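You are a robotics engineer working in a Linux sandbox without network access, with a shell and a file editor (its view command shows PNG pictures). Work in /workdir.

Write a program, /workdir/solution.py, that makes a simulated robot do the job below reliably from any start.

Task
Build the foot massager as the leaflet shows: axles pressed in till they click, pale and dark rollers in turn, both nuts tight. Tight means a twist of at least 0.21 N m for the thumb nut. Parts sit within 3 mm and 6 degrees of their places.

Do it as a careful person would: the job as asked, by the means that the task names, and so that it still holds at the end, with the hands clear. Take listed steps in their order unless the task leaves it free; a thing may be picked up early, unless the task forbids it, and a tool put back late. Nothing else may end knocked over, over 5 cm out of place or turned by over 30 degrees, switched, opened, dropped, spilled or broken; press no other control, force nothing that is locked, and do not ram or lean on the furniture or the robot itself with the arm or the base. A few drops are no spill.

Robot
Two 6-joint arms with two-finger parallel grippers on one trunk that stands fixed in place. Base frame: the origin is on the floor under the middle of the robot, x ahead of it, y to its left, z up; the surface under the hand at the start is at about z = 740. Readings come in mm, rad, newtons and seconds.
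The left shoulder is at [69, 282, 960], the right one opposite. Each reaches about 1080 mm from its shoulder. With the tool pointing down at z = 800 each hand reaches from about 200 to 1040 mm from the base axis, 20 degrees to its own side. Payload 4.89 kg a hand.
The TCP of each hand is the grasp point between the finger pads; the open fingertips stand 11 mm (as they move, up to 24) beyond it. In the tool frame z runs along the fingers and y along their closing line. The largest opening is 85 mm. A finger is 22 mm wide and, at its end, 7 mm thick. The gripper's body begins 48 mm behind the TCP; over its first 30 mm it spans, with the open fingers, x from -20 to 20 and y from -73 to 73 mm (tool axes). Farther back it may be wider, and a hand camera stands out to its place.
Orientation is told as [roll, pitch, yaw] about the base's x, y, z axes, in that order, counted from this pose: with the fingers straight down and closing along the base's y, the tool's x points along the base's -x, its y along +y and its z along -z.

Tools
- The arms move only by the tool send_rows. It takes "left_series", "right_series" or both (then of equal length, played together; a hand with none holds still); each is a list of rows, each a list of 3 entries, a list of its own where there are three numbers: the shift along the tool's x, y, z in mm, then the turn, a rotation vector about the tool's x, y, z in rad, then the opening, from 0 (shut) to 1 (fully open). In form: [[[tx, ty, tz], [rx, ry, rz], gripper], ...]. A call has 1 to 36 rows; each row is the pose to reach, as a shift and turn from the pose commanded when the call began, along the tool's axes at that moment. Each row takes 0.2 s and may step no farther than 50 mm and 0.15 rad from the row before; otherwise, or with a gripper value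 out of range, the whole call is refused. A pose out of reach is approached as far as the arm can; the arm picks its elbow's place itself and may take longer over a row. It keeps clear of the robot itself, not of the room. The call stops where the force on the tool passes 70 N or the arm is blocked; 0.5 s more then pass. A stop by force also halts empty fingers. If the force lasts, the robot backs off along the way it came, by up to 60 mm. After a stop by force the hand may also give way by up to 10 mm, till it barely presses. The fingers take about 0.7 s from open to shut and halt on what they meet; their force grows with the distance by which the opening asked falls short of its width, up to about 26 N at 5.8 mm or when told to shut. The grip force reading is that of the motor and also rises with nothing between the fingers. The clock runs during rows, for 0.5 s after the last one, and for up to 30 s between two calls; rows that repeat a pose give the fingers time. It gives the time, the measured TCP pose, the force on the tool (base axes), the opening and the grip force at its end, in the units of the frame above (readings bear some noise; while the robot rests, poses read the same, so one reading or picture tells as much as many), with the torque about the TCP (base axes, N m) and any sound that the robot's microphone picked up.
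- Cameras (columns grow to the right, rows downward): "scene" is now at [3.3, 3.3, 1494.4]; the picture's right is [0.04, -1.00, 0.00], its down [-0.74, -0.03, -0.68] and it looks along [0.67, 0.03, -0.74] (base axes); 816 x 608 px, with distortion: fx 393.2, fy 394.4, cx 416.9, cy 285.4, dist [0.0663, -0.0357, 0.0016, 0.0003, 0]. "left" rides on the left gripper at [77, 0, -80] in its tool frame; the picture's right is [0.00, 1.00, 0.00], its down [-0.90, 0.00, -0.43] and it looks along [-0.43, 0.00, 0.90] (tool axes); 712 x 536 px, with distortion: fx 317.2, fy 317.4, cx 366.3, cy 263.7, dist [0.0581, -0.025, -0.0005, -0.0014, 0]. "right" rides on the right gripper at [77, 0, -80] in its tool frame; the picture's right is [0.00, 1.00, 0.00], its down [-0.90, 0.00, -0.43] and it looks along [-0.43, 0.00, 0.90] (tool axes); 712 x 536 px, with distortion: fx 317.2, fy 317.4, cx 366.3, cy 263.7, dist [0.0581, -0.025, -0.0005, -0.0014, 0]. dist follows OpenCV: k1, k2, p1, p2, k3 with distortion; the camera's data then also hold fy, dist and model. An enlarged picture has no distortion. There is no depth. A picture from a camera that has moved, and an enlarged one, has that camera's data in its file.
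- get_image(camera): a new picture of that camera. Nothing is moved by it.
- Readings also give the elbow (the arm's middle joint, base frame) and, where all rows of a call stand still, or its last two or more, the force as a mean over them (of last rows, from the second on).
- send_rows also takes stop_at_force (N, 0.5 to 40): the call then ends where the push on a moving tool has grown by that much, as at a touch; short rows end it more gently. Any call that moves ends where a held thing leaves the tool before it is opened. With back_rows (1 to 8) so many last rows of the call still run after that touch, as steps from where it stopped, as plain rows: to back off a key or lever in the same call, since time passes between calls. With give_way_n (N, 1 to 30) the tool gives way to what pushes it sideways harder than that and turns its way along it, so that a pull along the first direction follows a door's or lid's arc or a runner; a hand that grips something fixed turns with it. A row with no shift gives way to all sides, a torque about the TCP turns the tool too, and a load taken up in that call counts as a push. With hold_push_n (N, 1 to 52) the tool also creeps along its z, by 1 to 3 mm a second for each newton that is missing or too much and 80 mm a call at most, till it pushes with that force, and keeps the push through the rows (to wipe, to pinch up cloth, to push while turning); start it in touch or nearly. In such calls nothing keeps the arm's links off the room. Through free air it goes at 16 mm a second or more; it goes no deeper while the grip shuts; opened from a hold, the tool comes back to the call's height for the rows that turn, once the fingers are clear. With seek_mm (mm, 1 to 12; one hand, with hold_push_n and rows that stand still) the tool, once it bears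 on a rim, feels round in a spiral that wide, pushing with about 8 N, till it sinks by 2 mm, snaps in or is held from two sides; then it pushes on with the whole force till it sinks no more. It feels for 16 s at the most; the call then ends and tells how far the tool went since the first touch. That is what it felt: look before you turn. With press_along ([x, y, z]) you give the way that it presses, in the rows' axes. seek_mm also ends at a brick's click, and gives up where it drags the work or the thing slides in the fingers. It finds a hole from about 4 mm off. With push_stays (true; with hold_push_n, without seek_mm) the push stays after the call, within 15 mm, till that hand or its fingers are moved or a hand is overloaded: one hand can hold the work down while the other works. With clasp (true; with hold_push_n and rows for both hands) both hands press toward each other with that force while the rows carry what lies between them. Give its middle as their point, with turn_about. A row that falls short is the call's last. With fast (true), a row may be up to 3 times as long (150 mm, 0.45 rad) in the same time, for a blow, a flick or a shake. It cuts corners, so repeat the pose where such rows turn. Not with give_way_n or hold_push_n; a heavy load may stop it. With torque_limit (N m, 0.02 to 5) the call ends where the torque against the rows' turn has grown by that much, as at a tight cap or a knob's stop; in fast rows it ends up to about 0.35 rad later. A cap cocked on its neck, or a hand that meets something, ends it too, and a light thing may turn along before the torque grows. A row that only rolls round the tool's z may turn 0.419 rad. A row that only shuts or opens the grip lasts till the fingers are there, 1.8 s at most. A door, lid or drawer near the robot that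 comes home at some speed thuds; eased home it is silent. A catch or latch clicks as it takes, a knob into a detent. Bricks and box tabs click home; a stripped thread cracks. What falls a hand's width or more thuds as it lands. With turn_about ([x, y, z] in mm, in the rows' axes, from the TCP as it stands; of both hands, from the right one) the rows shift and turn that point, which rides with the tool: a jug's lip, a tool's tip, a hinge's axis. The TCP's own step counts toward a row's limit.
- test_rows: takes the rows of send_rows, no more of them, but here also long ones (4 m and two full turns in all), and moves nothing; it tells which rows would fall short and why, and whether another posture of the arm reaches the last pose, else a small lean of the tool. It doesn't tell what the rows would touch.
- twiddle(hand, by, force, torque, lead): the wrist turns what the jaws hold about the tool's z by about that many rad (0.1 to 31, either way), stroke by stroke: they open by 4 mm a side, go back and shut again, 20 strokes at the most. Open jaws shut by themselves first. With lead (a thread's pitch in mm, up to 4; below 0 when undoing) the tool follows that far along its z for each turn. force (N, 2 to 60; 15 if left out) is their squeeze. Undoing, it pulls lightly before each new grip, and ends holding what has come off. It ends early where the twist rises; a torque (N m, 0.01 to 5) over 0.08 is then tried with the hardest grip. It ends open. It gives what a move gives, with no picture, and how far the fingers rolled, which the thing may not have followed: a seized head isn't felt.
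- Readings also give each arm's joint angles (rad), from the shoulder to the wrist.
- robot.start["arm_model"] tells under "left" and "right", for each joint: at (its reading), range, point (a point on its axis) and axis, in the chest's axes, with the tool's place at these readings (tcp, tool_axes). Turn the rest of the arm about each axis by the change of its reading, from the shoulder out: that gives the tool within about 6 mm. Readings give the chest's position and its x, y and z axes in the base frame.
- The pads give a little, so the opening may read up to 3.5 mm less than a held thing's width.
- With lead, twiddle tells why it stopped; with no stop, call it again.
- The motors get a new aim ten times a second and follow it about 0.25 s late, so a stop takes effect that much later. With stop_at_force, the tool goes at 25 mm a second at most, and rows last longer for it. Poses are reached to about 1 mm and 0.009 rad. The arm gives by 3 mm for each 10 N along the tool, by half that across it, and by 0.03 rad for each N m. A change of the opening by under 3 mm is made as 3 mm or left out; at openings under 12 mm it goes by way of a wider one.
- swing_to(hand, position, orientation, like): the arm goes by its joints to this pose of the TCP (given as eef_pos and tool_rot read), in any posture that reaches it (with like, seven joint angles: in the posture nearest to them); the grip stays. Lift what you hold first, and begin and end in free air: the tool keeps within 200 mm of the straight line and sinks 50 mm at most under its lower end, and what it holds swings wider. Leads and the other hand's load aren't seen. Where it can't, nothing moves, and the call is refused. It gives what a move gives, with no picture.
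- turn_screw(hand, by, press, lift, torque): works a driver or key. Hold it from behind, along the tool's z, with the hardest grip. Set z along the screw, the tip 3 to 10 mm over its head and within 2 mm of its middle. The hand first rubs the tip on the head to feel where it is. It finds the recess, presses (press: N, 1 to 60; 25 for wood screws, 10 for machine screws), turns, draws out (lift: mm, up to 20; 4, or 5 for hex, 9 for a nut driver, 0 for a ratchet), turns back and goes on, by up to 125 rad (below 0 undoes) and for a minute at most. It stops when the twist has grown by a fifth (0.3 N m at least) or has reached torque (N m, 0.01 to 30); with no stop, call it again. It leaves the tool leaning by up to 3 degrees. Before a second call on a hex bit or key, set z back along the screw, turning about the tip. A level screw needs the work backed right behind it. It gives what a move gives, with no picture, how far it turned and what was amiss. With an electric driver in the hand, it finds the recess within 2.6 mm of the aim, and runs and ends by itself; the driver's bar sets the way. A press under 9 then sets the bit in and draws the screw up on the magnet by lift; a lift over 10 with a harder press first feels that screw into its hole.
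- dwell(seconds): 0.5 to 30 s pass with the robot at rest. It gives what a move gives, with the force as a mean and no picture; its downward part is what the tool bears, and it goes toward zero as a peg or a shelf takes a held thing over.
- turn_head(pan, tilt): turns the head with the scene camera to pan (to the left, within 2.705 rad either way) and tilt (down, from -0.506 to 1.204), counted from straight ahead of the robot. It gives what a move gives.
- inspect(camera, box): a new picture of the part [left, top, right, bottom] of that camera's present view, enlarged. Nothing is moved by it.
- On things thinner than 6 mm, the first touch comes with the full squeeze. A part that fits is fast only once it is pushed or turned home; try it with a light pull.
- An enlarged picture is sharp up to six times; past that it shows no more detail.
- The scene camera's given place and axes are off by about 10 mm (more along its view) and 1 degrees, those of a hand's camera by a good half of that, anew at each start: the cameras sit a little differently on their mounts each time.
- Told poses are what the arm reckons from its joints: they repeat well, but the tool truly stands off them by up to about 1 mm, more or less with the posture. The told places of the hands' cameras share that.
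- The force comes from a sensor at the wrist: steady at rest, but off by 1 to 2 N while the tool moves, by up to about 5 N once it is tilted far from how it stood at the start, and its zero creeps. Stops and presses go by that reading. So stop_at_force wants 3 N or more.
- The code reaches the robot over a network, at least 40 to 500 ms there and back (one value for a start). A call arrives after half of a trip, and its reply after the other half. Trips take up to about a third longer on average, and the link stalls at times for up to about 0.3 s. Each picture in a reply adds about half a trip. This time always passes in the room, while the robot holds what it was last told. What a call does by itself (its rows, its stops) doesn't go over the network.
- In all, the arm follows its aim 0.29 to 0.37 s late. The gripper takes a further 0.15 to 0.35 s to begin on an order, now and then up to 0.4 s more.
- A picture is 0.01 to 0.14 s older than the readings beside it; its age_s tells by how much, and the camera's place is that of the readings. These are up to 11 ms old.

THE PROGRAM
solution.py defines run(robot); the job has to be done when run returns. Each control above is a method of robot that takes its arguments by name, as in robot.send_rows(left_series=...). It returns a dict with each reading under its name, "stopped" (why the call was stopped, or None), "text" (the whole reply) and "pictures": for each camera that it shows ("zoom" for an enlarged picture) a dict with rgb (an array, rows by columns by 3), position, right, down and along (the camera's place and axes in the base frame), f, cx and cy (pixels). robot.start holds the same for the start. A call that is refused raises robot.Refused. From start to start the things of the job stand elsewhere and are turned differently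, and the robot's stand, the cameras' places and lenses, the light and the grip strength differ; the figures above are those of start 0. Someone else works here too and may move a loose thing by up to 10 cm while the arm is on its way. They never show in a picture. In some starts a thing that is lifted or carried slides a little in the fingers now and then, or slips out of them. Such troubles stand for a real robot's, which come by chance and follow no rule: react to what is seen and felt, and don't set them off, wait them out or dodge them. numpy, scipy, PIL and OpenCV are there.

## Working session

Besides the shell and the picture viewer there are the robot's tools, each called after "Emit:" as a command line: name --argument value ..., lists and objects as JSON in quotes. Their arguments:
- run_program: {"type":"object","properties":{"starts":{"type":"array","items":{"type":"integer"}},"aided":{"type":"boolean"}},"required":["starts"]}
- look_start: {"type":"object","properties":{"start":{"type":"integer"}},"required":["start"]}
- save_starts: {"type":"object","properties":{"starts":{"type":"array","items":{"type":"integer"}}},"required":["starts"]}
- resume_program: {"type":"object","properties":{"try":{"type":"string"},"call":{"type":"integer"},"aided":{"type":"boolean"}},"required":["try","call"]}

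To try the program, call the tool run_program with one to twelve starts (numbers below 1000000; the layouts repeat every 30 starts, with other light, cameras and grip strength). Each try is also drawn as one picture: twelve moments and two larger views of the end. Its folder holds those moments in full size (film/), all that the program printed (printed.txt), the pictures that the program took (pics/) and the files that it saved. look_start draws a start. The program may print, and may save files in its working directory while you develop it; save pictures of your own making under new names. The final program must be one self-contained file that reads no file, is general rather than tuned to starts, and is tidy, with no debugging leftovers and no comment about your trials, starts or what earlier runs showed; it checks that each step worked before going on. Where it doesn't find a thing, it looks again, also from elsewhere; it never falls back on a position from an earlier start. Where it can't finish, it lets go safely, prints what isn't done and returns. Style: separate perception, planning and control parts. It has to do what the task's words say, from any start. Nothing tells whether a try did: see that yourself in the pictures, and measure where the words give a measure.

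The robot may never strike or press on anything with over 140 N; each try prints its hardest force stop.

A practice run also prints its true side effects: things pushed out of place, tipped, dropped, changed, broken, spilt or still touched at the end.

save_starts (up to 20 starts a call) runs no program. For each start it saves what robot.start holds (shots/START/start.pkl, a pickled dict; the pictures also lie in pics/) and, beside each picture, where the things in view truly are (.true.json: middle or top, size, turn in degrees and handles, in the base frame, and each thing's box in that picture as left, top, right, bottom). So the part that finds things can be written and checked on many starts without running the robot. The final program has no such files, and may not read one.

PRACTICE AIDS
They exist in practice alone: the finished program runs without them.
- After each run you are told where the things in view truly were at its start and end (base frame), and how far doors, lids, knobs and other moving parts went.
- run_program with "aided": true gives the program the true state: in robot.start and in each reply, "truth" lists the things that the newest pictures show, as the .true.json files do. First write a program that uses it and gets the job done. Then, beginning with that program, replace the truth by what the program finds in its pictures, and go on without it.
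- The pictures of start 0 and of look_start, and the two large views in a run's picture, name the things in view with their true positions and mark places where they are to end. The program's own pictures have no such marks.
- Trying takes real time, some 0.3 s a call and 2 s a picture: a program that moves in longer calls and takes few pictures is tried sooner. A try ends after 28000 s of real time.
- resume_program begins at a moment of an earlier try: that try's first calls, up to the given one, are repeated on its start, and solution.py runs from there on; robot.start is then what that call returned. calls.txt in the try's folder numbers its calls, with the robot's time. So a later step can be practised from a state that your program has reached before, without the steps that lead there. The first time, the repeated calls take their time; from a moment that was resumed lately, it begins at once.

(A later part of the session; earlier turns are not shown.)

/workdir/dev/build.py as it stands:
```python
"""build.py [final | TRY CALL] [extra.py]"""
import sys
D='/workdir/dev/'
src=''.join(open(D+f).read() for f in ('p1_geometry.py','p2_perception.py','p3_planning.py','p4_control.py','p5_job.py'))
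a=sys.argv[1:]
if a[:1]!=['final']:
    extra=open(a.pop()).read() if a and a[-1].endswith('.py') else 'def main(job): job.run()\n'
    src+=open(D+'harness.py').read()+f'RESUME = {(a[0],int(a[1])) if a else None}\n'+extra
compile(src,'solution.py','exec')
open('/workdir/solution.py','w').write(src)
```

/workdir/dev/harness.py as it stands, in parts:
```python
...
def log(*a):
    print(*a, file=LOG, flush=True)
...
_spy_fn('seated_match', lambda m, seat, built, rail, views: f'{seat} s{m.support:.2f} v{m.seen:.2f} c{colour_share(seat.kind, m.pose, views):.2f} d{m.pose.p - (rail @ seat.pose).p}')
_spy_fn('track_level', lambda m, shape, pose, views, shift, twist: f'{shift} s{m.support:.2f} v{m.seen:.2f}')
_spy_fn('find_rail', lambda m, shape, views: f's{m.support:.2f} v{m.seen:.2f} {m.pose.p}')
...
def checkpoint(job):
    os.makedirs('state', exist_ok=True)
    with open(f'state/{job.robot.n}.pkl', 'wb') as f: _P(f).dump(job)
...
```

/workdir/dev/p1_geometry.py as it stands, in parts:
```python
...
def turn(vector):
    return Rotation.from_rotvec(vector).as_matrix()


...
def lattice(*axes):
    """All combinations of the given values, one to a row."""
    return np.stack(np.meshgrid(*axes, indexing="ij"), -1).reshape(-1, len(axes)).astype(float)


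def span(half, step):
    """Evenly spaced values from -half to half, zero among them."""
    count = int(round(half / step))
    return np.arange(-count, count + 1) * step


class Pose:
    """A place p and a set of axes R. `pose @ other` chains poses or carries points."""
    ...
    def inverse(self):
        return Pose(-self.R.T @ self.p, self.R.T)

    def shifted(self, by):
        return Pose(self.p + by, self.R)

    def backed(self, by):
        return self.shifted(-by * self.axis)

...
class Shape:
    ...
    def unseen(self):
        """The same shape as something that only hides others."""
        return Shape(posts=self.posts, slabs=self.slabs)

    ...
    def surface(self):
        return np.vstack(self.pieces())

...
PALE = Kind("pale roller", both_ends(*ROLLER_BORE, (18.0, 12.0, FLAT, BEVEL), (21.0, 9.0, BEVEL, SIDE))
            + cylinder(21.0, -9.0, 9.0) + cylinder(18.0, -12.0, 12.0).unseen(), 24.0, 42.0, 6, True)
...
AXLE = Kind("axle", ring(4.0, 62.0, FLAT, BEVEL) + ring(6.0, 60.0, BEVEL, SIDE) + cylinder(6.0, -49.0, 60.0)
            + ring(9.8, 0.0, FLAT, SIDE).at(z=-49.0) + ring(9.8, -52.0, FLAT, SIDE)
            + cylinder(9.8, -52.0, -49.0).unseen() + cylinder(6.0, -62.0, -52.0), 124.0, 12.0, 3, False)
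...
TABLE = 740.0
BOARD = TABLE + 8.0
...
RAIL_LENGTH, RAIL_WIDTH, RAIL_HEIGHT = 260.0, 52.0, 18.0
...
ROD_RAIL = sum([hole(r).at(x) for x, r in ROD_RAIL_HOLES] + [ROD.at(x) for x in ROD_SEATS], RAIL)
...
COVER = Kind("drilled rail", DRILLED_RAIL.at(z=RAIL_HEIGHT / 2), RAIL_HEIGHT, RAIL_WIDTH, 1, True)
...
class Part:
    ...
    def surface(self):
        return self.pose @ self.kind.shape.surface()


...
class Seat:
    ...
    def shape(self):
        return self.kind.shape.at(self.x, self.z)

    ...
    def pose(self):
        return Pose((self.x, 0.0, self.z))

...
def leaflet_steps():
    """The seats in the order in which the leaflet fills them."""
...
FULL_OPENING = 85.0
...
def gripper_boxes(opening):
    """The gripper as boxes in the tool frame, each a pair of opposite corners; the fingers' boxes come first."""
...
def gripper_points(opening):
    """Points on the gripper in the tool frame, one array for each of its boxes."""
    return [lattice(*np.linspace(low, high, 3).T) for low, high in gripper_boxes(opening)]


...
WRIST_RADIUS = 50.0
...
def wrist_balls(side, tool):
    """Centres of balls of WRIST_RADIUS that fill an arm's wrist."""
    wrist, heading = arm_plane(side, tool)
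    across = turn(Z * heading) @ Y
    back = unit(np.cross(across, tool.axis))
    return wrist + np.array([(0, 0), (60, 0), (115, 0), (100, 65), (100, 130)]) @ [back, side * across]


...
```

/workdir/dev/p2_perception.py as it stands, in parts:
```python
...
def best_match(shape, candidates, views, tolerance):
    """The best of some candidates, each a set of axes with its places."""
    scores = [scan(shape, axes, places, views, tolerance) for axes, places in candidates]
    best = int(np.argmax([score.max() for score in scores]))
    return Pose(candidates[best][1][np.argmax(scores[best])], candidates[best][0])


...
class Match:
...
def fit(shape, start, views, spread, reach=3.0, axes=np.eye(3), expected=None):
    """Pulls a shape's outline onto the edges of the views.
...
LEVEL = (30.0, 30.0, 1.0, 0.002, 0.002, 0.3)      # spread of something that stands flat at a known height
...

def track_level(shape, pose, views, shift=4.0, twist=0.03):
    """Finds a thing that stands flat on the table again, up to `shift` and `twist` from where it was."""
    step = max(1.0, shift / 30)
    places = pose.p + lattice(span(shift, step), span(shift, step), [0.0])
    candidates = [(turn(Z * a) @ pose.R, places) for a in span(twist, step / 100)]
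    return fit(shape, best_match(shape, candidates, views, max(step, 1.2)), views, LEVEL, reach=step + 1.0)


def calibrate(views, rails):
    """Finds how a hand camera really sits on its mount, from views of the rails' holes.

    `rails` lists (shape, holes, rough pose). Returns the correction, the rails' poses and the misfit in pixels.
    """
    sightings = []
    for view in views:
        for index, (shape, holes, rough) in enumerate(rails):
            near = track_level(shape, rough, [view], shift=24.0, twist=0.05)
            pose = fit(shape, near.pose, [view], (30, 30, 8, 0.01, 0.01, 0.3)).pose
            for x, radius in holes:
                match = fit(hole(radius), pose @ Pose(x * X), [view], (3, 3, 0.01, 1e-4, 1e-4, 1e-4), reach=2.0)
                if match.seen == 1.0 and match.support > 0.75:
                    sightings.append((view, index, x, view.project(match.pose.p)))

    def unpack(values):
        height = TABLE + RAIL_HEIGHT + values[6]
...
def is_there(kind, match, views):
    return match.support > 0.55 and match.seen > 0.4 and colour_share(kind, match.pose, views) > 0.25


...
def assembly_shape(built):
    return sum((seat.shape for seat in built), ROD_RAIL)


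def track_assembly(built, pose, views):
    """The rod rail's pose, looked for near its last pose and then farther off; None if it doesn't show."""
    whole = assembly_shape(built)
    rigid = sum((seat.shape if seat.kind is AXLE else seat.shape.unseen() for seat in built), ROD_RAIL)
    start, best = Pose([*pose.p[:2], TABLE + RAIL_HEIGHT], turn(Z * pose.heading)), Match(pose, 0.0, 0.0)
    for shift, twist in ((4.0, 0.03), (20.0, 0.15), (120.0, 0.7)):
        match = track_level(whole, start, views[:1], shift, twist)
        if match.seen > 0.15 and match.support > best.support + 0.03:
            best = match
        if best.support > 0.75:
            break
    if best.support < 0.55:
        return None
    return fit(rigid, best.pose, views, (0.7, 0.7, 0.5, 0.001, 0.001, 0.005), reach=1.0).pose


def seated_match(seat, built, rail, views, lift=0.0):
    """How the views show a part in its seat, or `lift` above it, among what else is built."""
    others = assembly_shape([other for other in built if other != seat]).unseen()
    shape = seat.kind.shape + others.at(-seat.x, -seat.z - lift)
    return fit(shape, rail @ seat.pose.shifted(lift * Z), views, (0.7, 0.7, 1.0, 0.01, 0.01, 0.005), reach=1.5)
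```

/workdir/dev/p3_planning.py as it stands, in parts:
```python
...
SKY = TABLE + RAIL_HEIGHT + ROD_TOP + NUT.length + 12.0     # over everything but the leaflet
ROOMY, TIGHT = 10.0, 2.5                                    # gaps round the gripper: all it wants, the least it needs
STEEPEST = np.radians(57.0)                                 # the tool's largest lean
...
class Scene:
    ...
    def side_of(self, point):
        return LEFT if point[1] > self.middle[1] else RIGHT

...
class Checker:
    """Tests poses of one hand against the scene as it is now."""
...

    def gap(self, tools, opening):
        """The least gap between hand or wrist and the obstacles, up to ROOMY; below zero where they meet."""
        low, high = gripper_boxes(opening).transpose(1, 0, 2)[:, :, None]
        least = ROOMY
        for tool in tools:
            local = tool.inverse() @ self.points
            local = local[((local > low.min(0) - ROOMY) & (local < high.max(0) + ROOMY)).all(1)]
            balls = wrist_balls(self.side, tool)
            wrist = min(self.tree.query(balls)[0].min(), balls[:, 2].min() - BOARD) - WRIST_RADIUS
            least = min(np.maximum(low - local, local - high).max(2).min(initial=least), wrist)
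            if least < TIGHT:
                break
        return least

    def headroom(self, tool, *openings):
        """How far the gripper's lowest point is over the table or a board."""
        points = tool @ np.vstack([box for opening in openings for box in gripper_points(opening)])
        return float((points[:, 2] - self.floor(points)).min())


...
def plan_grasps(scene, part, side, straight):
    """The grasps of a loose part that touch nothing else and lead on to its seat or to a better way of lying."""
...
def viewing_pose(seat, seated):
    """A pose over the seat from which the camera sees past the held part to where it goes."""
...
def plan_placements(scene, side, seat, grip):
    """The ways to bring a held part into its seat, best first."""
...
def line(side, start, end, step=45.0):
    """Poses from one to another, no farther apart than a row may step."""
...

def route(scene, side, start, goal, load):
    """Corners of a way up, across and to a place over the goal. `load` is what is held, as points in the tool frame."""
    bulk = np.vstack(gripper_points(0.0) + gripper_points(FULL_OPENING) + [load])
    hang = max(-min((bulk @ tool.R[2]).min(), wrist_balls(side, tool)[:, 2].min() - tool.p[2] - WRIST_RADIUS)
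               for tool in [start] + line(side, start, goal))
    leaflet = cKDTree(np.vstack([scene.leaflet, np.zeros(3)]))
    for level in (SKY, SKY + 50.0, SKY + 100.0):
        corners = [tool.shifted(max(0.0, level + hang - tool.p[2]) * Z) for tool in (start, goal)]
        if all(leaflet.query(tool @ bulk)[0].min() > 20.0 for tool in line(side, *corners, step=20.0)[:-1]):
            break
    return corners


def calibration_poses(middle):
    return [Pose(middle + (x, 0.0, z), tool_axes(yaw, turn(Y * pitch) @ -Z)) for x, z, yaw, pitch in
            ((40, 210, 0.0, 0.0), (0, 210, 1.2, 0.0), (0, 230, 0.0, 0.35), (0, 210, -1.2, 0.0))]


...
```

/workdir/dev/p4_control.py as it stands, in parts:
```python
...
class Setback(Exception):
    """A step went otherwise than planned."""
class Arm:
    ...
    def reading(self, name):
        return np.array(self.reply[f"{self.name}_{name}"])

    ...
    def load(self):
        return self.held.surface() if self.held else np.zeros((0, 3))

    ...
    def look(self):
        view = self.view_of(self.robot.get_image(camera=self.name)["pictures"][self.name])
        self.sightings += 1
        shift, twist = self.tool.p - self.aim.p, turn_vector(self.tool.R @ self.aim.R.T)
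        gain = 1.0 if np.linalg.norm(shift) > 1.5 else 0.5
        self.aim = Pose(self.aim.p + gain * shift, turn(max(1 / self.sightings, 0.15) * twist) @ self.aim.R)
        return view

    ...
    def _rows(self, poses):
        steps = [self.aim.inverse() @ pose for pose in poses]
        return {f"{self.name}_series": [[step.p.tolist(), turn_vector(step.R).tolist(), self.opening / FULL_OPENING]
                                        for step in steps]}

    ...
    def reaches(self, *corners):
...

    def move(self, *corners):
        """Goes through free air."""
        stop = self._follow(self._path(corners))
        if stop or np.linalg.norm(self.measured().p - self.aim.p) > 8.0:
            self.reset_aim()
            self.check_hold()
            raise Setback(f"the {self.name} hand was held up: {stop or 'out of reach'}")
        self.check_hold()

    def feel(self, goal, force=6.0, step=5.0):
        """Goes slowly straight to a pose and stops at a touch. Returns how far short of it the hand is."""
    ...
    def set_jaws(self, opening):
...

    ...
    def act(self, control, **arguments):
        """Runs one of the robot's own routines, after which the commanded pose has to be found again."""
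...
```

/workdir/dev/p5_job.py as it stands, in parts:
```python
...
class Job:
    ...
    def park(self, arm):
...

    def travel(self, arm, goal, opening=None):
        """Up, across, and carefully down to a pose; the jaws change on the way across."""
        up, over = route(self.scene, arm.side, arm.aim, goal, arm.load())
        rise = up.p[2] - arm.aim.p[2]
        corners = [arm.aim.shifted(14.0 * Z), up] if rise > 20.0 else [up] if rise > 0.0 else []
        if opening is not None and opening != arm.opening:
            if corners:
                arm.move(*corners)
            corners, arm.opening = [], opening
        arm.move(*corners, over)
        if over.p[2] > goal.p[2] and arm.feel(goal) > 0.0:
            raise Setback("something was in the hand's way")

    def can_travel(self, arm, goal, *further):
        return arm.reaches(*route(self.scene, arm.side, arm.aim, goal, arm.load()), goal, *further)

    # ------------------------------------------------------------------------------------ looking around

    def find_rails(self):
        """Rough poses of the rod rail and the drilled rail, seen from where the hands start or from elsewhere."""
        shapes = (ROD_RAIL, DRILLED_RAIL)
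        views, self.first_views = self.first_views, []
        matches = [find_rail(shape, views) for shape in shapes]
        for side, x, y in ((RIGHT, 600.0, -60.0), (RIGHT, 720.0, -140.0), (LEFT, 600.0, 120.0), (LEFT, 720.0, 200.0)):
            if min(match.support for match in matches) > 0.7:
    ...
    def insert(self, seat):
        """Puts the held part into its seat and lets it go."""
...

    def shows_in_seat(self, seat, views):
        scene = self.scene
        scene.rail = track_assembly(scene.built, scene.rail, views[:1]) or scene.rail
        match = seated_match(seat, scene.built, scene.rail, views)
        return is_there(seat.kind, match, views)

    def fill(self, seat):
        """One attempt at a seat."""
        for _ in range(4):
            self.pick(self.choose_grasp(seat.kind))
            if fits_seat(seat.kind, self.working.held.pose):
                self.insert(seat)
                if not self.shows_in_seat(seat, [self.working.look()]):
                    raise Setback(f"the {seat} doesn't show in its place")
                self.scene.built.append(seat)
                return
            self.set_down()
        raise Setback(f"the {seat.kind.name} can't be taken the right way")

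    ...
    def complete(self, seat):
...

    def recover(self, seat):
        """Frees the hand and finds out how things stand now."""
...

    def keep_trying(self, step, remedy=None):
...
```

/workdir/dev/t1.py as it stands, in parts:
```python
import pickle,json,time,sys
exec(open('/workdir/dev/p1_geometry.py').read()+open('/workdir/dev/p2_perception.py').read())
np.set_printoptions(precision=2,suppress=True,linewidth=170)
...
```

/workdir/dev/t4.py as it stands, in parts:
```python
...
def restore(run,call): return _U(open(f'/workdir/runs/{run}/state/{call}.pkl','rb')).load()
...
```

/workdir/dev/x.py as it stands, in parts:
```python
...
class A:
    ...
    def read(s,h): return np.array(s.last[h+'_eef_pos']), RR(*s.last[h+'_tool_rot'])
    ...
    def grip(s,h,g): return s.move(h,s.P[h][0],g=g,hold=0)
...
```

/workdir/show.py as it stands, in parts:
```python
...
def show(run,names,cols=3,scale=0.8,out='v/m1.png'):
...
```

```bash
cd /workdir; python3 - <<'E'
p='dev/p2_perception.py'; s=open(p).read()
old=s[s.index("def track_level("):s.index("def calibrate(")]
new='''def track_level(shape, pose, views, along, across, twist):
    """Finds a rail that stands flat again, up to these shifts and this twist from where it was."""
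    step = max(1.0, across / 30)
    places = pose @ lattice(span(along, step), span(across, step), [0.0])
    candidates = [(turn(Z * a) @ pose.R, places) for a in span(twist, step / 100)]
    return fit(shape, best_match(shape, candidates, views, max(step, 1.2)), views, LEVEL, reach=step + 1.0)


'''
s=s.replace(old,new).replace("track_level(shape, rough, [view], shift=24.0, twist=0.05)","track_level(shape, rough, [view], 24.0, 24.0, 0.05)")
old=s[s.index("def track_assembly("):s.index("def seated_match(")]
new='''def track_assembly(built, pose, views):
    """The rod rail's pose, looked for at its last pose, along itself and then all round; None if it doesn't show."""
    whole = assembly_shape(built)
    rigid = sum((seat.shape if seat.kind in (AXLE, COVER) else seat.shape.unseen() for seat in built), ROD_RAIL)
    start, best = Pose([*pose.p[:2], TABLE + RAIL_HEIGHT], turn(Z * pose.heading)), Match(pose, 0.0, 0.0)
    for along, across, twist in ((4.0, 4.0, 0.03), (110.0, 3.0, 0.02), (20.0, 20.0, 0.15), (120.0, 120.0, 0.7)):
        if across > 4.0 and best.support > 0.76:
            break
        rough = track_level(whole, start, views[:1], along, across, twist)
        match = fit(rigid, rough.pose, views, (0.7, 0.7, 0.5, 0.001, 0.001, 0.005), reach=1.0)
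        if rough.support > 0.5 and rough.seen > 0.15 and match.support > best.support + 0.04:
            best = match
    return best.pose if best.support > 0.6 else None


'''
s=s.replace(old,new); open(p,'w').write(s)

p='dev/p3_planning.py'; s=open(p).read()
s=s.replace('''ROOMY, TIGHT = 10.0, 2.5 ''','''LOW = BOARD + PALE.width + 8.0                              # over the rollers and nuts, however they lie
ROOMY, TIGHT = 10.0, 2.5 ''')
old=s[s.index("    def gap(self"):s.index("    def headroom(")]
new='''    def gap(self, tools, opening, limit=ROOMY):
        """The least gap between hand or wrist and the obstacles, up to `limit`; below zero where they meet."""
        low, high = gripper_boxes(opening).transpose(1, 0, 2)[:, :, None]
        least = limit
        for tool in tools:
            local = tool.inverse() @ self.points
            local = local[((local > low.min(0) - limit) & (local < high.max(0) + limit)).all(1)]
            balls = wrist_balls(self.side, tool)
            wrist = min(self.tree.query(balls)[0].min(), balls[:, 2].min() - BOARD) - WRIST_RADIUS
            least = min(np.maximum(low - local, local - high).max(2).min(initial=least), wrist)
            if least < TIGHT:
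                break
        return least

    def passes(self, tool, opening, load, margin=22.0):
        """Whether the hand and its load, given as points in the tool frame, are well clear of everything."""
        return min([self.gap([tool], opening, margin), *self.tree.query(tool @ load)[0]]) >= margin

'''
s=s.replace(old,new)
old=s[s.index("def route("):s.index("def calibration_poses(")]
new='''def route(scene, side, start, goal, opening, load):
    """Corners of a way up and across to a place over the goal. `load` is what is held, as points in the tool frame.

    An empty hand goes over everything. A load is carried no higher than need be, so that it can't fall far.
    """
    checker, floor = Checker(scene, side), LOW if len(load) else SKY
    bulk = np.vstack(gripper_points(0.0) + gripper_points(FULL_OPENING) + [load])
    way = [start] + line(side, start, Pose([*goal.p[:2], start.p[2]], goal.R), step=25.0)
    needed = []
    for tool in way:
        hang = -min((bulk @ tool.R[2]).min(), wrist_balls(side, tool)[:, 2].min() - tool.p[2] - WRIST_RADIUS)
        heights = np.arange(floor, SKY + 110.0, 15.0) + hang
        blocked = [not checker.passes(tool.at_height(z), opening, load) for z in heights[:-1]]
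        needed.append(heights[np.flatnonzero([True] + blocked)[-1]])
    needed[-1] = max(needed[-1], goal.p[2])
    corners, height = [], start.p[2]
    for index, tool in enumerate(way[:-1]):
        if max(needed[index:index + 2]) > height + 1.0:
            corners += [tool.at_height(height)] if index else []
            height = max(needed[index:index + 4]) if len(load) else max(needed)
            corners.append(tool.at_height(height))
    return corners + [goal.at_height(height)]


'''
s=s.replace(old,new); open(p,'w').write(s)

p='dev/p1_geometry.py'; s=open(p).read()
s=s.replace('''    def backed(self, by):''','''    def at_height(self, z):
        return Pose((*self.p[:2], z), self.R)

    def backed(self, by):''')
open(p,'w').write(s)

p='dev/p5_job.py'; s=open(p).read()
old=s[s.index("    def travel(self"):s.index("    # ------------------------------------------------------------------------------------ looking around")]
new='''    def way_to(self, arm, goal):
        opening = arm.held.kind.width if arm.held else FULL_OPENING
        return route(self.scene, arm.side, arm.aim, goal, opening, arm.load())

    def travel(self, arm, goal, opening=None):
        """Up, across, and carefully down to a pose; the jaws change on the way across."""
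        corners = self.way_to(arm, goal)
        if arm.held:
            corners.insert(0, arm.aim.shifted(np.clip(corners[0].p[2] - arm.aim.p[2], 0.0, 14.0) * Z))
        if opening is not None and opening != arm.opening:
            arm.move(*corners[:-1])
            corners, arm.opening = corners[-1:], opening
        arm.move(*corners)
        if arm.aim.p[2] > goal.p[2] + 1.0 and arm.feel(goal) > 0.0:
            raise Setback("something was in the hand's way")

    def can_travel(self, arm, goal, *further):
        return arm.reaches(*self.way_to(arm, goal), goal, *further)

'''
s=s.replace(old,new)
old=s[s.index("    def shows_in_seat("):s.index("    def fill(")]
new='''    def shows_in_seat(self, seat, views):
        """Finds the assembly again and tells whether the seat is filled."""
        scene = self.scene
        others = [other for other in scene.built if other != seat]
        rail = track_assembly(others + [seat], scene.rail, views) or track_assembly(others, scene.rail, views)
        scene.rail = rail or scene.rail
        return is_there(seat.kind, seated_match(seat, others, scene.rail, views), views)

'''
s=s.replace(old,new); open(p,'w').write(s)

p='dev/p4_control.py'; s=open(p).read()
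s=s.replace('''        """Goes through free air."""
        stop''','''        """Goes through free air."""
        if not corners:
            return
        stop''')
open(p,'w').write(s)
p='dev/harness.py'; s=open(p).read()
s=s.replace("lambda m, shape, pose, views, shift, twist: f'{shift} s","lambda m, shape, pose, views, along, across, twist: f'{along:.0f} s")
open(p,'w').write(s)
E
cat > /tmp/a.py <<'E'
exec(open('/workdir/dev/t4.py').read())
S=leaflet_steps()
for run,c in (('011_start0',36),('012_start0',141),('012_start0',276),('012_start0',330),('012_start0',369),('012_start0',386)):
    job=restore(run,c); sc=job.scene; seat=S[len(sc.built)]
    part=[p for p in sc.loose if p.kind is seat.kind][0]; side=sc.side_of(part.pose.p)
    g=min(plan_grasps(sc,part,side,True),key=lambda g:g.cost); arm=job.arms[side]
    t=time.time(); r0=route(sc,side,arm.aim,g.tool.backed(45),85,np.zeros((0,3))); t0=time.time()-t
    sc.loose.remove(part); pl=plan_placements(sc,side,seat,g.grip)[0]; t=time.time()
    r=route(sc,side,g.tool,viewing_pose(seat,pl.seated),seat.kind.width,g.grip@seat.kind.shape.surface())
    print(seat,f'{t0:.1f}s {time.time()-t:.1f}s empty',[q.p.round() for q in r0],'\n   ',g.tool.p.round(),[q.p.round().tolist() for q in r],viewing_pose(seat,pl.seated).p.round())
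E
python3 /tmp/a.py
```

```text
right axle 0.0s 0.4s empty [array([ 728.,  394., 1010.])] 
    [728. 394. 871.] [[728.0, 394.0, 1025.0], [687.0, 135.0, 1025.0], [687.0, 135.0, 1040.0], [658.0, -54.0, 1040.0]] [658. -54. 908.]
left pale roller of layer 1 0.0s 0.4s empty [array([ 550., -365., 1050.])] 
    [ 550. -365.  777.] [[550.0, -365.0, 827.0], [603.0, -148.0, 827.0], [603.0, -148.0, 947.0], [661.0, 93.0, 947.0]] [661.  93. 928.]
right dark roller of layer 4 0.0s 0.2s empty [array([662.,  65., 948.]), array([ 619., -278.,  948.])] 
    [ 619. -278.  777.] [[619.0, -278.0, 872.0], [634.0, -181.0, 872.0], [634.0, -181.0, 947.0], [660.0, -10.0, 947.0]] [660. -10. 928.]
right sleeve 0.0s 0.1s empty [array([662.,  65., 948.]), array([ 695., -235.,  948.])] 
    [ 695. -235.  849.] [[695.0, -235.0, 973.0], [674.0, -142.0, 973.0], [674.0, -142.0, 1018.0], [663.0, -95.0, 1018.0], [663.0, -95.0, 1020.0], [660.0, -80.0, 1020.0]] [ 660.  -80. 1020.]
drilled rail 0.1s 0.1s empty [array([ 553.,   30., 1050.])] 
    [553.  30. 764.] [[553.0, 30.0, 942.0], [586.0, 14.0, 942.0]] [586.  14. 942.]
right nut 0.1s 0.2s empty [array([661.,  14., 948.]), array([ 709., -364.,  948.])] 
    [ 709. -364.  776.] [[709.0, -364.0, 826.0], [686.0, -227.0, 826.0], [686.0, -227.0, 931.0], [675.0, -158.0, 931.0], [675.0, -158.0, 946.0], [663.0, -89.0, 946.0], [663.0, -89.0, 947.0], [659.0, -66.0, 947.0]] [659. -66. 947.]
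```

```bash
cd /workdir; cat > dev/m2.py <<'E'
def screw(self, seat):
    arm = self.working; checkpoint(self); arm.held = None
    for k in range(4):
        arm.act(self.robot.twiddle, hand=arm.name, by=31.0 if k else 12.0, force=15.0, torque=0.32, lead=1.25)
        log('TEXT', arm.reply['text']); log('KEYS', {k: v for k, v in arm.reply.items() if 'left' not in k and 'right' not in k and k != 'text'})
        arm.opening = float(arm.reading('width')); v = arm.look()
        track_assembly(self.scene.built, self.scene.rail, [v])
        if arm.reply['stopped'] or 'twist' in arm.reply['text']: break
    arm.set_jaws(0.0)
    arm.act(self.robot.send_rows, **arm._rows([Pose(arm.aim.p, arm.aim.R @ turn(Z * a)) for a in np.arange(1, 16) * 0.02]), torque_limit=0.3)
    log('TEXT', arm.reply['text'])
    arm.set_jaws(42.0)
    arm.move(arm.aim.backed(45.0))
Job.screw = screw
ATTEMPTS = 3
def main(job):
    job.keep_trying(job.get_bearings)
    for seat in leaflet_steps()[15:]:
        job.keep_trying(lambda: job.complete(seat), lambda: job.recover(seat))
    job.park(job.working)
E
python3 dev/build.py dev/m2.py
```

```text
(no output)
```

Emit:
run_program --starts '[0,2,9]'

```text
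start 0: the program ran to its end; ended at 588 s after 208 calls; force stops 0; side effects: none; picture: runs/014_start0/film.png
truly, at the start (base frame, mm): rod rail middle [659.0, 13.0, 816.0], turned -91.0 degrees; pale roller middle [548.0, 428.0, 760.0], turned -105.0 degrees; dark roller middle [612.0, -199.0, 760.0], turned -84.0 degrees; pale roller middle [538.0, -180.0, 760.0], turned -146.0 degrees; dark roller middle [655.0, 407.0, 760.0], turned 12.0 degrees; pale roller middle [565.0, 325.0, 760.0], turned -94.0 degrees; dark roller middle [620.0, -278.0, 760.0], turned -84.0 degrees; pale roller middle [542.0, -286.0, 760.0], turned -84.0 degrees; dark roller middle [666.0, 330.0, 760.0], turned -99.0 degrees; pale roller middle [560.0, 245.0, 760.0], turned -94.0 degrees; dark roller middle [628.0, -358.0, 760.0], turned -84.0 degrees; pale roller middle [550.0, -366.0, 760.0], turned -84.0 degrees; dark roller middle [634.0, 256.0, 760.0], turned 5.0 degrees; spacer sleeve middle [690.0, -176.0, 799.0], turned -84.0 degrees; spacer sleeve middle [696.0, -236.0, 799.0], turned -84.0 degrees; drilled rail middle [554.0, 30.0, 749.0], turned -82.0 degrees
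truly, at the end (base frame, mm): rod rail middle [761.0, -119.0, 816.0], turned 167.0 degrees; pale roller middle [548.0, 428.0, 760.0], turned -105.0 degrees; dark roller middle [612.0, -199.0, 760.0], turned -84.0 degrees; pale roller middle [538.0, -180.0, 760.0], turned -146.0 degrees; dark roller middle [655.0, 407.0, 760.0], turned 12.0 degrees; pale roller middle [565.0, 325.0, 760.0], turned -94.0 degrees; dark roller middle [620.0, -278.0, 760.0], turned -84.0 degrees; pale roller middle [542.0, -286.0, 760.0], turned -84.0 degrees; dark roller middle [666.0, 330.0, 760.0], turned -99.0 degrees; pale roller middle [560.0, 245.0, 760.0], turned -94.0 degrees; dark roller middle [628.0, -358.0, 760.0], turned -84.0 degrees; pale roller middle [550.0, -366.0, 760.0], turned -84.0 degrees; dark roller middle [634.0, 256.0, 760.0], turned 5.0 degrees; spacer sleeve middle [656.0, -94.0, 809.0], turned -90.0 degrees; drilled rail middle [761.0, -119.0, 869.0], turned 167.0 degrees; axle middle [728.0, 394.0, 811.0], turned -94.0 degrees
Setback: the nut is not in the hand.
Setback: the right hand was held up: out of reach.
Setback: the right hand was held up: out of reach.
Setback: the nut is not in the hand.
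Traceback (most recent call last):
  File "solution.py", line 1751, in run
    main(job)
    ~~~~^^^^^
  File "solution.py", line 1775, in main
    job.keep_trying(lambda: job.complete(seat), lambda: job.recover(seat))
    ~~~~~~~~~~~~~~~^^^^^^^^^^^^^^^^^^^^^^^^^^^^^^^^^^^^^^^^^^^^^^^^^^^^^^^
  File "solution.py", line 1665, in keep_trying
    raise Setback("too many setbacks")
<run_path>.Setback: too many setbacks
 call 208

start 2: the program ran to its end; ended at 673 s after 226 calls; force stops 0; side effects: none; picture: runs/014_start2/film.png
truly, at the start (base frame, mm): rod rail middle [772.0, -60.0, 816.0], turned -60.0 degrees; pale roller middle [629.0, 331.0, 760.0], turned -12.0 degrees; dark roller middle [680.0, -285.0, 760.0], turned -90.0 degrees; pale roller middle [579.0, -278.0, 760.0], turned 22.0 degrees; dark roller middle [694.0, 315.0, 760.0], turned -89.0 degrees; pale roller middle [617.0, 234.0, 760.0], turned -89.0 degrees; dark roller middle [680.0, -365.0, 760.0], turned -90.0 degrees; pale roller middle [572.0, -351.0, 760.0], turned 92.0 degrees; dark roller middle [695.0, 235.0, 760.0], turned -89.0 degrees; pale roller middle [618.0, 154.0, 760.0], turned -89.0 degrees; dark roller middle [706.0, -429.0, 760.0], turned -76.0 degrees; pale roller middle [587.0, -443.0, 760.0], turned 82.0 degrees; dark roller middle [704.0, 172.0, 760.0], turned -156.0 degrees; spacer sleeve middle [760.0, -270.0, 799.0], turned -90.0 degrees; spacer sleeve middle [760.0, -330.0, 799.0], turned -90.0 degrees; drilled rail middle [604.0, -68.0, 749.0], turned -103.0 degrees
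truly, at the end (base frame, mm): rod rail middle [919.0, -101.0, 816.0], turned -151.0 degrees; pale roller middle [629.0, 331.0, 760.0], turned -12.0 degrees; dark roller middle [680.0, -285.0, 760.0], turned -90.0 degrees; pale roller middle [579.0, -278.0, 760.0], turned 22.0 degrees; dark roller middle [694.0, 315.0, 760.0], turned -89.0 degrees; pale roller middle [617.0, 234.0, 760.0], turned -89.0 degrees; dark roller middle [680.0, -365.0, 760.0], turned -90.0 degrees; pale roller middle [572.0, -351.0, 760.0], turned 92.0 degrees; dark roller middle [695.0, 235.0, 760.0], turned -89.0 degrees; pale roller middle [618.0, 154.0, 760.0], turned -89.0 degrees; dark roller middle [706.0, -429.0, 760.0], turned -76.0 degrees; pale roller middle [587.0, -443.0, 760.0], turned 82.0 degrees; dark roller middle [704.0, 172.0, 760.0], turned -156.0 degrees; spacer sleeve middle [825.0, -153.0, 809.0], turned 119.0 degrees; spacer sleeve middle [1014.0, -49.0, 809.0], turned 119.0 degrees; drilled rail middle [919.0, -101.0, 869.0], turned 29.0 degrees
Setback: the nut is not in the hand.
Setback: the nut is not in the hand.
Setback: the nut is no longer where it was.
Traceback (most recent call last):
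  File "solution.py", line 1751, in run
    main(job)
    ~~~~^^^^^
  File "solution.py", line 1775, in main
    job.keep_trying(lambda: job.complete(seat), lambda: job.recover(seat))
    ~~~~~~~~~~~~~~~^^^^^^^^^^^^^^^^^^^^^^^^^^^^^^^^^^^^^^^^^^^^^^^^^^^^^^^
  File "solution.py", line 1665, in keep_trying
    raise Setback("too many setbacks")
<run_path>.Setback: too many setbacks
 call 226

start 9: the program ran to its end; ended at 517 s after 230 calls; force stops 0; side effects: fm rail is still touched; picture: runs/014_start9/film.png
truly, at the start (base frame, mm): rod rail middle [648.0, 28.0, 816.0], turned -91.0 degrees; pale roller middle [536.0, 390.0, 760.0], turned -81.0 degrees; dark roller middle [630.0, -185.0, 760.0], turned -90.0 degrees; pale roller middle [550.0, -159.0, 760.0], turned 73.0 degrees; dark roller middle [613.0, 403.0, 760.0], turned -81.0 degrees; pale roller middle [549.0, 312.0, 760.0], turned -81.0 degrees; dark roller middle [765.0, -334.0, 757.0], turned 80.0 degrees; pale roller middle [552.0, -265.0, 760.0], turned -90.0 degrees; dark roller middle [626.0, 324.0, 760.0], turned -81.0 degrees; pale roller middle [551.0, 249.0, 760.0], turned -109.0 degrees; dark roller middle [627.0, -319.0, 760.0], turned -176.0 degrees; pale roller middle [540.0, -328.0, 760.0], turned 120.0 degrees; dark roller middle [631.0, 237.0, 760.0], turned -98.0 degrees; spacer sleeve middle [710.0, -170.0, 799.0], turned -90.0 degrees; spacer sleeve middle [710.0, -230.0, 799.0], turned -90.0 degrees; drilled rail middle [570.0, 13.0, 749.0], turned -88.0 degrees
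truly, at the end (base frame, mm): rod rail middle [650.0, 28.0, 816.0], turned -91.0 degrees; pale roller middle [536.0, 390.0, 760.0], turned -81.0 degrees; dark roller middle [630.0, -185.0, 760.0], turned -90.0 degrees; pale roller middle [550.0, -159.0, 760.0], turned 73.0 degrees; dark roller middle [613.0, 403.0, 760.0], turned -81.0 degrees; pale roller middle [549.0, 312.0, 760.0], turned -81.0 degrees; dark roller middle [765.0, -334.0, 757.0], turned 80.0 degrees; pale roller middle [552.0, -265.0, 760.0], turned -90.0 degrees; dark roller middle [626.0, 324.0, 760.0], turned -81.0 degrees; pale roller middle [551.0, 249.0, 760.0], turned -109.0 degrees; dark roller middle [627.0, -319.0, 760.0], turned -176.0 degrees; pale roller middle [540.0, -328.0, 760.0], turned 120.0 degrees; dark roller middle [631.0, 237.0, 760.0], turned -98.0 degrees; spacer sleeve middle [648.0, -80.0, 809.0], turned -7.0 degrees; spacer sleeve middle [652.0, 136.0, 809.0], turned -3.0 degrees; drilled rail middle [650.0, 28.0, 908.0], turned -91.0 degrees
Setback: the left camera's pictures of the rails disagree.
Setback: the drilled rail won't go in.
Setback: the drilled rail won't go in.
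Setback: the drilled rail won't go in.
Traceback (most recent call last):
  File "solution.py", line 1751, in run
    main(job)
    ~~~~^^^^^
  File "solution.py", line 1775, in main
    job.keep_trying(lambda: job.complete(seat), lambda: job.recover(seat))
    ~~~~~~~~~~~~~~~^^^^^^^^^^^^^^^^^^^^^^^^^^^^^^^^^^^^^^^^^^^^^^^^^^^^^^^
  File "solution.py", line 1665, in keep_trying
    raise Setback("too many setbacks")
<run_path>.Setback: too many setbacks
 call 230
```

```bash
cd /workdir; awk '/== right nut/{c++} c>=1' runs/014_start0/log.txt | grep -v "track_level\|^left_\|^right_\|^chest\|^head\|^time" | head -48 | cut -c1-420
```

```text
== right nut (call 91, t 193.5)
  #93 195.8 send r n2  [659.3, 13.6, 948.5] [0.002, 0.0, 1.553] F [0.2, 0.6, -0.1] M -0.03 w 59.6 0.1  
  #94 199.1 send r n13  [707.3, -364.6, 947.7] [-0.002, 0.006, -0.073] F [0.3, 0.6, 0.4] M 0.0 w 45.5 0.1  
  #95 205.2 send r n27 {'stop_at_force': 6.0} [707.4, -364.4, 820.8] [-0.004, 0.006, -0.073] F [0.2, 0.3, 0.3] M -0.01 w 45.5 0.0  
  #96 look d[-1.55  0.3  -0.52] r[-3.56  6.27 -0.3 ]
    confirm_part 0.1s nut [ 708.59 -364.39  758.35] t0 d[ 0.08  0.4  -0.03] r[0. 0. 0.]
  #97 206.6 send r n2  [708.4, -364.2, 806.9] [-0.004, 0.006, -0.073] F [0.0, 0.3, 0.4] M 0.0 w 45.5 0.1  
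  #98 208.7 send r n7 {'stop_at_force': 6.0} [708.6, -364.2, 776.7] [-0.004, 0.006, -0.073] F [0.5, 0.7, 0.7] M 0.0 w 45.5 0.0  
  #99 210.6 send r n1  [708.6, -364.2, 777.0] [-0.002, -0.002, -0.073] F [0.1, 0.1, 0.2] M 0.0 w 31.1 25.9  
    plan_placements 0.2s (1.56 0 5.1) (1.30 0 5.2) (1.82 0 5.6)
  #101 214.5 send r n29  [685.6, -227.3, 836.3] [0.0, 0.002, 0.674] F [0.1, 0.2, 0.1] M -0.02 w 0.0 21.0 stopped in row 12 (right hand): the held thing left the tool; the commanded pose is now the measured one 
!! SETBACK the nut is not in the hand
== recover right nut (call 101, t 214.5)
  #102 216.4 send r n6  [684.7, -227.4, 1020.4] [-0.002, 0.0, 0.672] F [0.0, 0.7, 0.3] M -0.02 w 0.0 21.2  
  #103 218.3 send r n6  [649.5, -107.9, 1020.2] [-0.001, 0.0, -0.006] F [0.2, -0.1, 0.5] M 0.0 w 85.1 0.1  
  #104 look d[-0.7  -0.09  0.17] r[-2.13  1.28 -4.87]
  #105 221.2 send r n10  [770.0, -277.5, 1030.4] [0.0, 0.0, -0.004] F [0.3, 0.5, 0.1] M -0.02 w 85.1 0.1  
  #106 look d[-0.37  0.38  0.36] r[-1.66  1.27 -3.15]
  #107 223.7 send r n8  [740.7, -427.9, 1029.5] [0.0, -0.003, 0.906] F [0.1, 0.3, 0.2] M -0.01 w 85.1 0.1  
  #108 225.6 send r n6 {'stop_at_force': 6.0} [740.9, -427.8, 1009.4] [0.0, -0.003, 0.904] F [0.4, -0.1, 0.5] M 0.0 w 85.1 0.2  
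  #109 look d[ 0.88  0.06 -0.34] r[ 2.43 -1.17  4.74]
  #110 228.1 send r n8  [620.6, -417.6, 1009.0] [0.002, -0.007, -0.002] F [0.8, 0.4, 0.0] M -0.01 w 85.1 0.0  
  #111 look d[ 0.35 -0.1  -1.17] r[ 0.36 -5.23 -1.78]
    track_assembly 0.4s d[ 0.27  0.22 -0.12] r[-1.39 -0.37  0.58] at [659.02  13.76 758.34]
    seated_match 0.0s right nut s0.13 v1.00 c0.01 d[-0.72 -0.07 -0.47]
    find_parts 0.9s dark roller up=True want 3: [([611.0, -198.0, 760.0], 0), ([619.0, -278.0, 760.0], 0), ([628.0, -357.0, 761.0], 0)]
    find_parts 0.5s pale roller up=True want 3: [([537.0, -180.0, 761.0], 0), ([550.0, -365.0, 761.0], 0), ([542.0, -286.0, 761.0], 0)]
    find_parts 2.7s nut up=False want 2: [([678.0, -289.0, 758.0], 180), ([753.0, -279.0, 753.0], 24)]
== right nut (call 111, t 228.1)
  #113 235.6 send r n7  [778.8, -274.8, 1009.6] [0.004, 0.426, 0.136] F [0.6, 0.0, 1.9] M 0.0 w 45.9 0.1  
  #114 243.5 send r n36 {'stop_at_force': 6.0} [779.4, -275.6, 830.8] [0.004, 0.426, 0.134] F [0.7, 0.1, 1.8] M 0.01 w 45.9 0.0  
  #115 245.1 send r n5 {'stop_at_force': 6.0} [779.4, -275.5, 811.3] [0.004, 0.426, 0.134] F [1.0, -0.2, 1.6] M -0.01 w 45.9 0.0  
  #116 look d[ 0.   -0.14  0.84] r[ 3.   -0.1   3.58]
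    confirm_part 0.1s nut [ 753.23 -278.57  753.31] t24 d[0.26 0.22 0.18] r[  1.55 -10.04  -0.11]
  #117 246.5 send r n2  [772.7, -275.8, 797.2] [0.002, 0.417, 0.134] F [0.6, 0.0, 2.4] M 0.0 w 45.9 0.0  
  #118 248.6 send r n7 {'stop_at_force': 6.0} [760.9, -277.2, 770.0] [0.002, 0.417, 0.134] F [1.1, 0.1, 1.9] M -0.01 w 45.9 0.0  
  #119 249.9 send r n1  [760.9, -277.2, 770.1] [0.002, 0.417, 0.134] F [1.1, 0.0, 2.1] M -0.01 w 29.6 25.6  
    plan_placements 0.2s (1.56 0 5.1) (1.30 0 5.2) (1.82 0 5.6)
  #121 257.7 send r n31  [658.0, -66.7, 948.4] [0.002, 0.0, 1.559] F [0.4, -0.2, -0.1] M -0.02 w 29.6 26.1  
  #122 look d[ 0.17 -0.23  0.08] r[ 1.69  3.5  -0.7 ]
    locate_held 0.1s s0.95 v0.75 d[-0.16  0.77  0.05] r[ -1.22 -12.48  -0.02] grip [-0.16  0.77 18.03]
    track_assembly 0.4s d[-0.28 -0.24  0.11] r[ 0.68  0.12 -0.96] at [658.75  13.52 758.44]
  #124 259.6 send r n2  [657.9, -94.7, 928.2] [0.002, 0.0, 1.559] F [0.6, 0.1, -0.7] M 0.0 w 29.6 25.9  
  #125 261.9 send r n11 {'stop_at_force': 7.0} [657.3, -94.7, 914.1] [0.002, 0.0, 1.559] F [-0.8, 0.0, 1.3] M 0.0 w 29.6 25.9 stopped in row 8 (right hand): TOUCH 
  #126 304.9 twid r n0 {'hand': 'right', 'by': 12.0, 'force': 15.0, 'torque': 0.32, 'lead': 1.25} [657.8, -95.4, 911.2] [-0.007, -0.007, -1.023] F [0.6, 0.4, 0.1] M -0.01 w 45.1 0.0  {'fingers rolled': 12.008, 'strokes': 5}
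TEXT time: 304.9
fingers rolled: 12.008
strokes: 5
```

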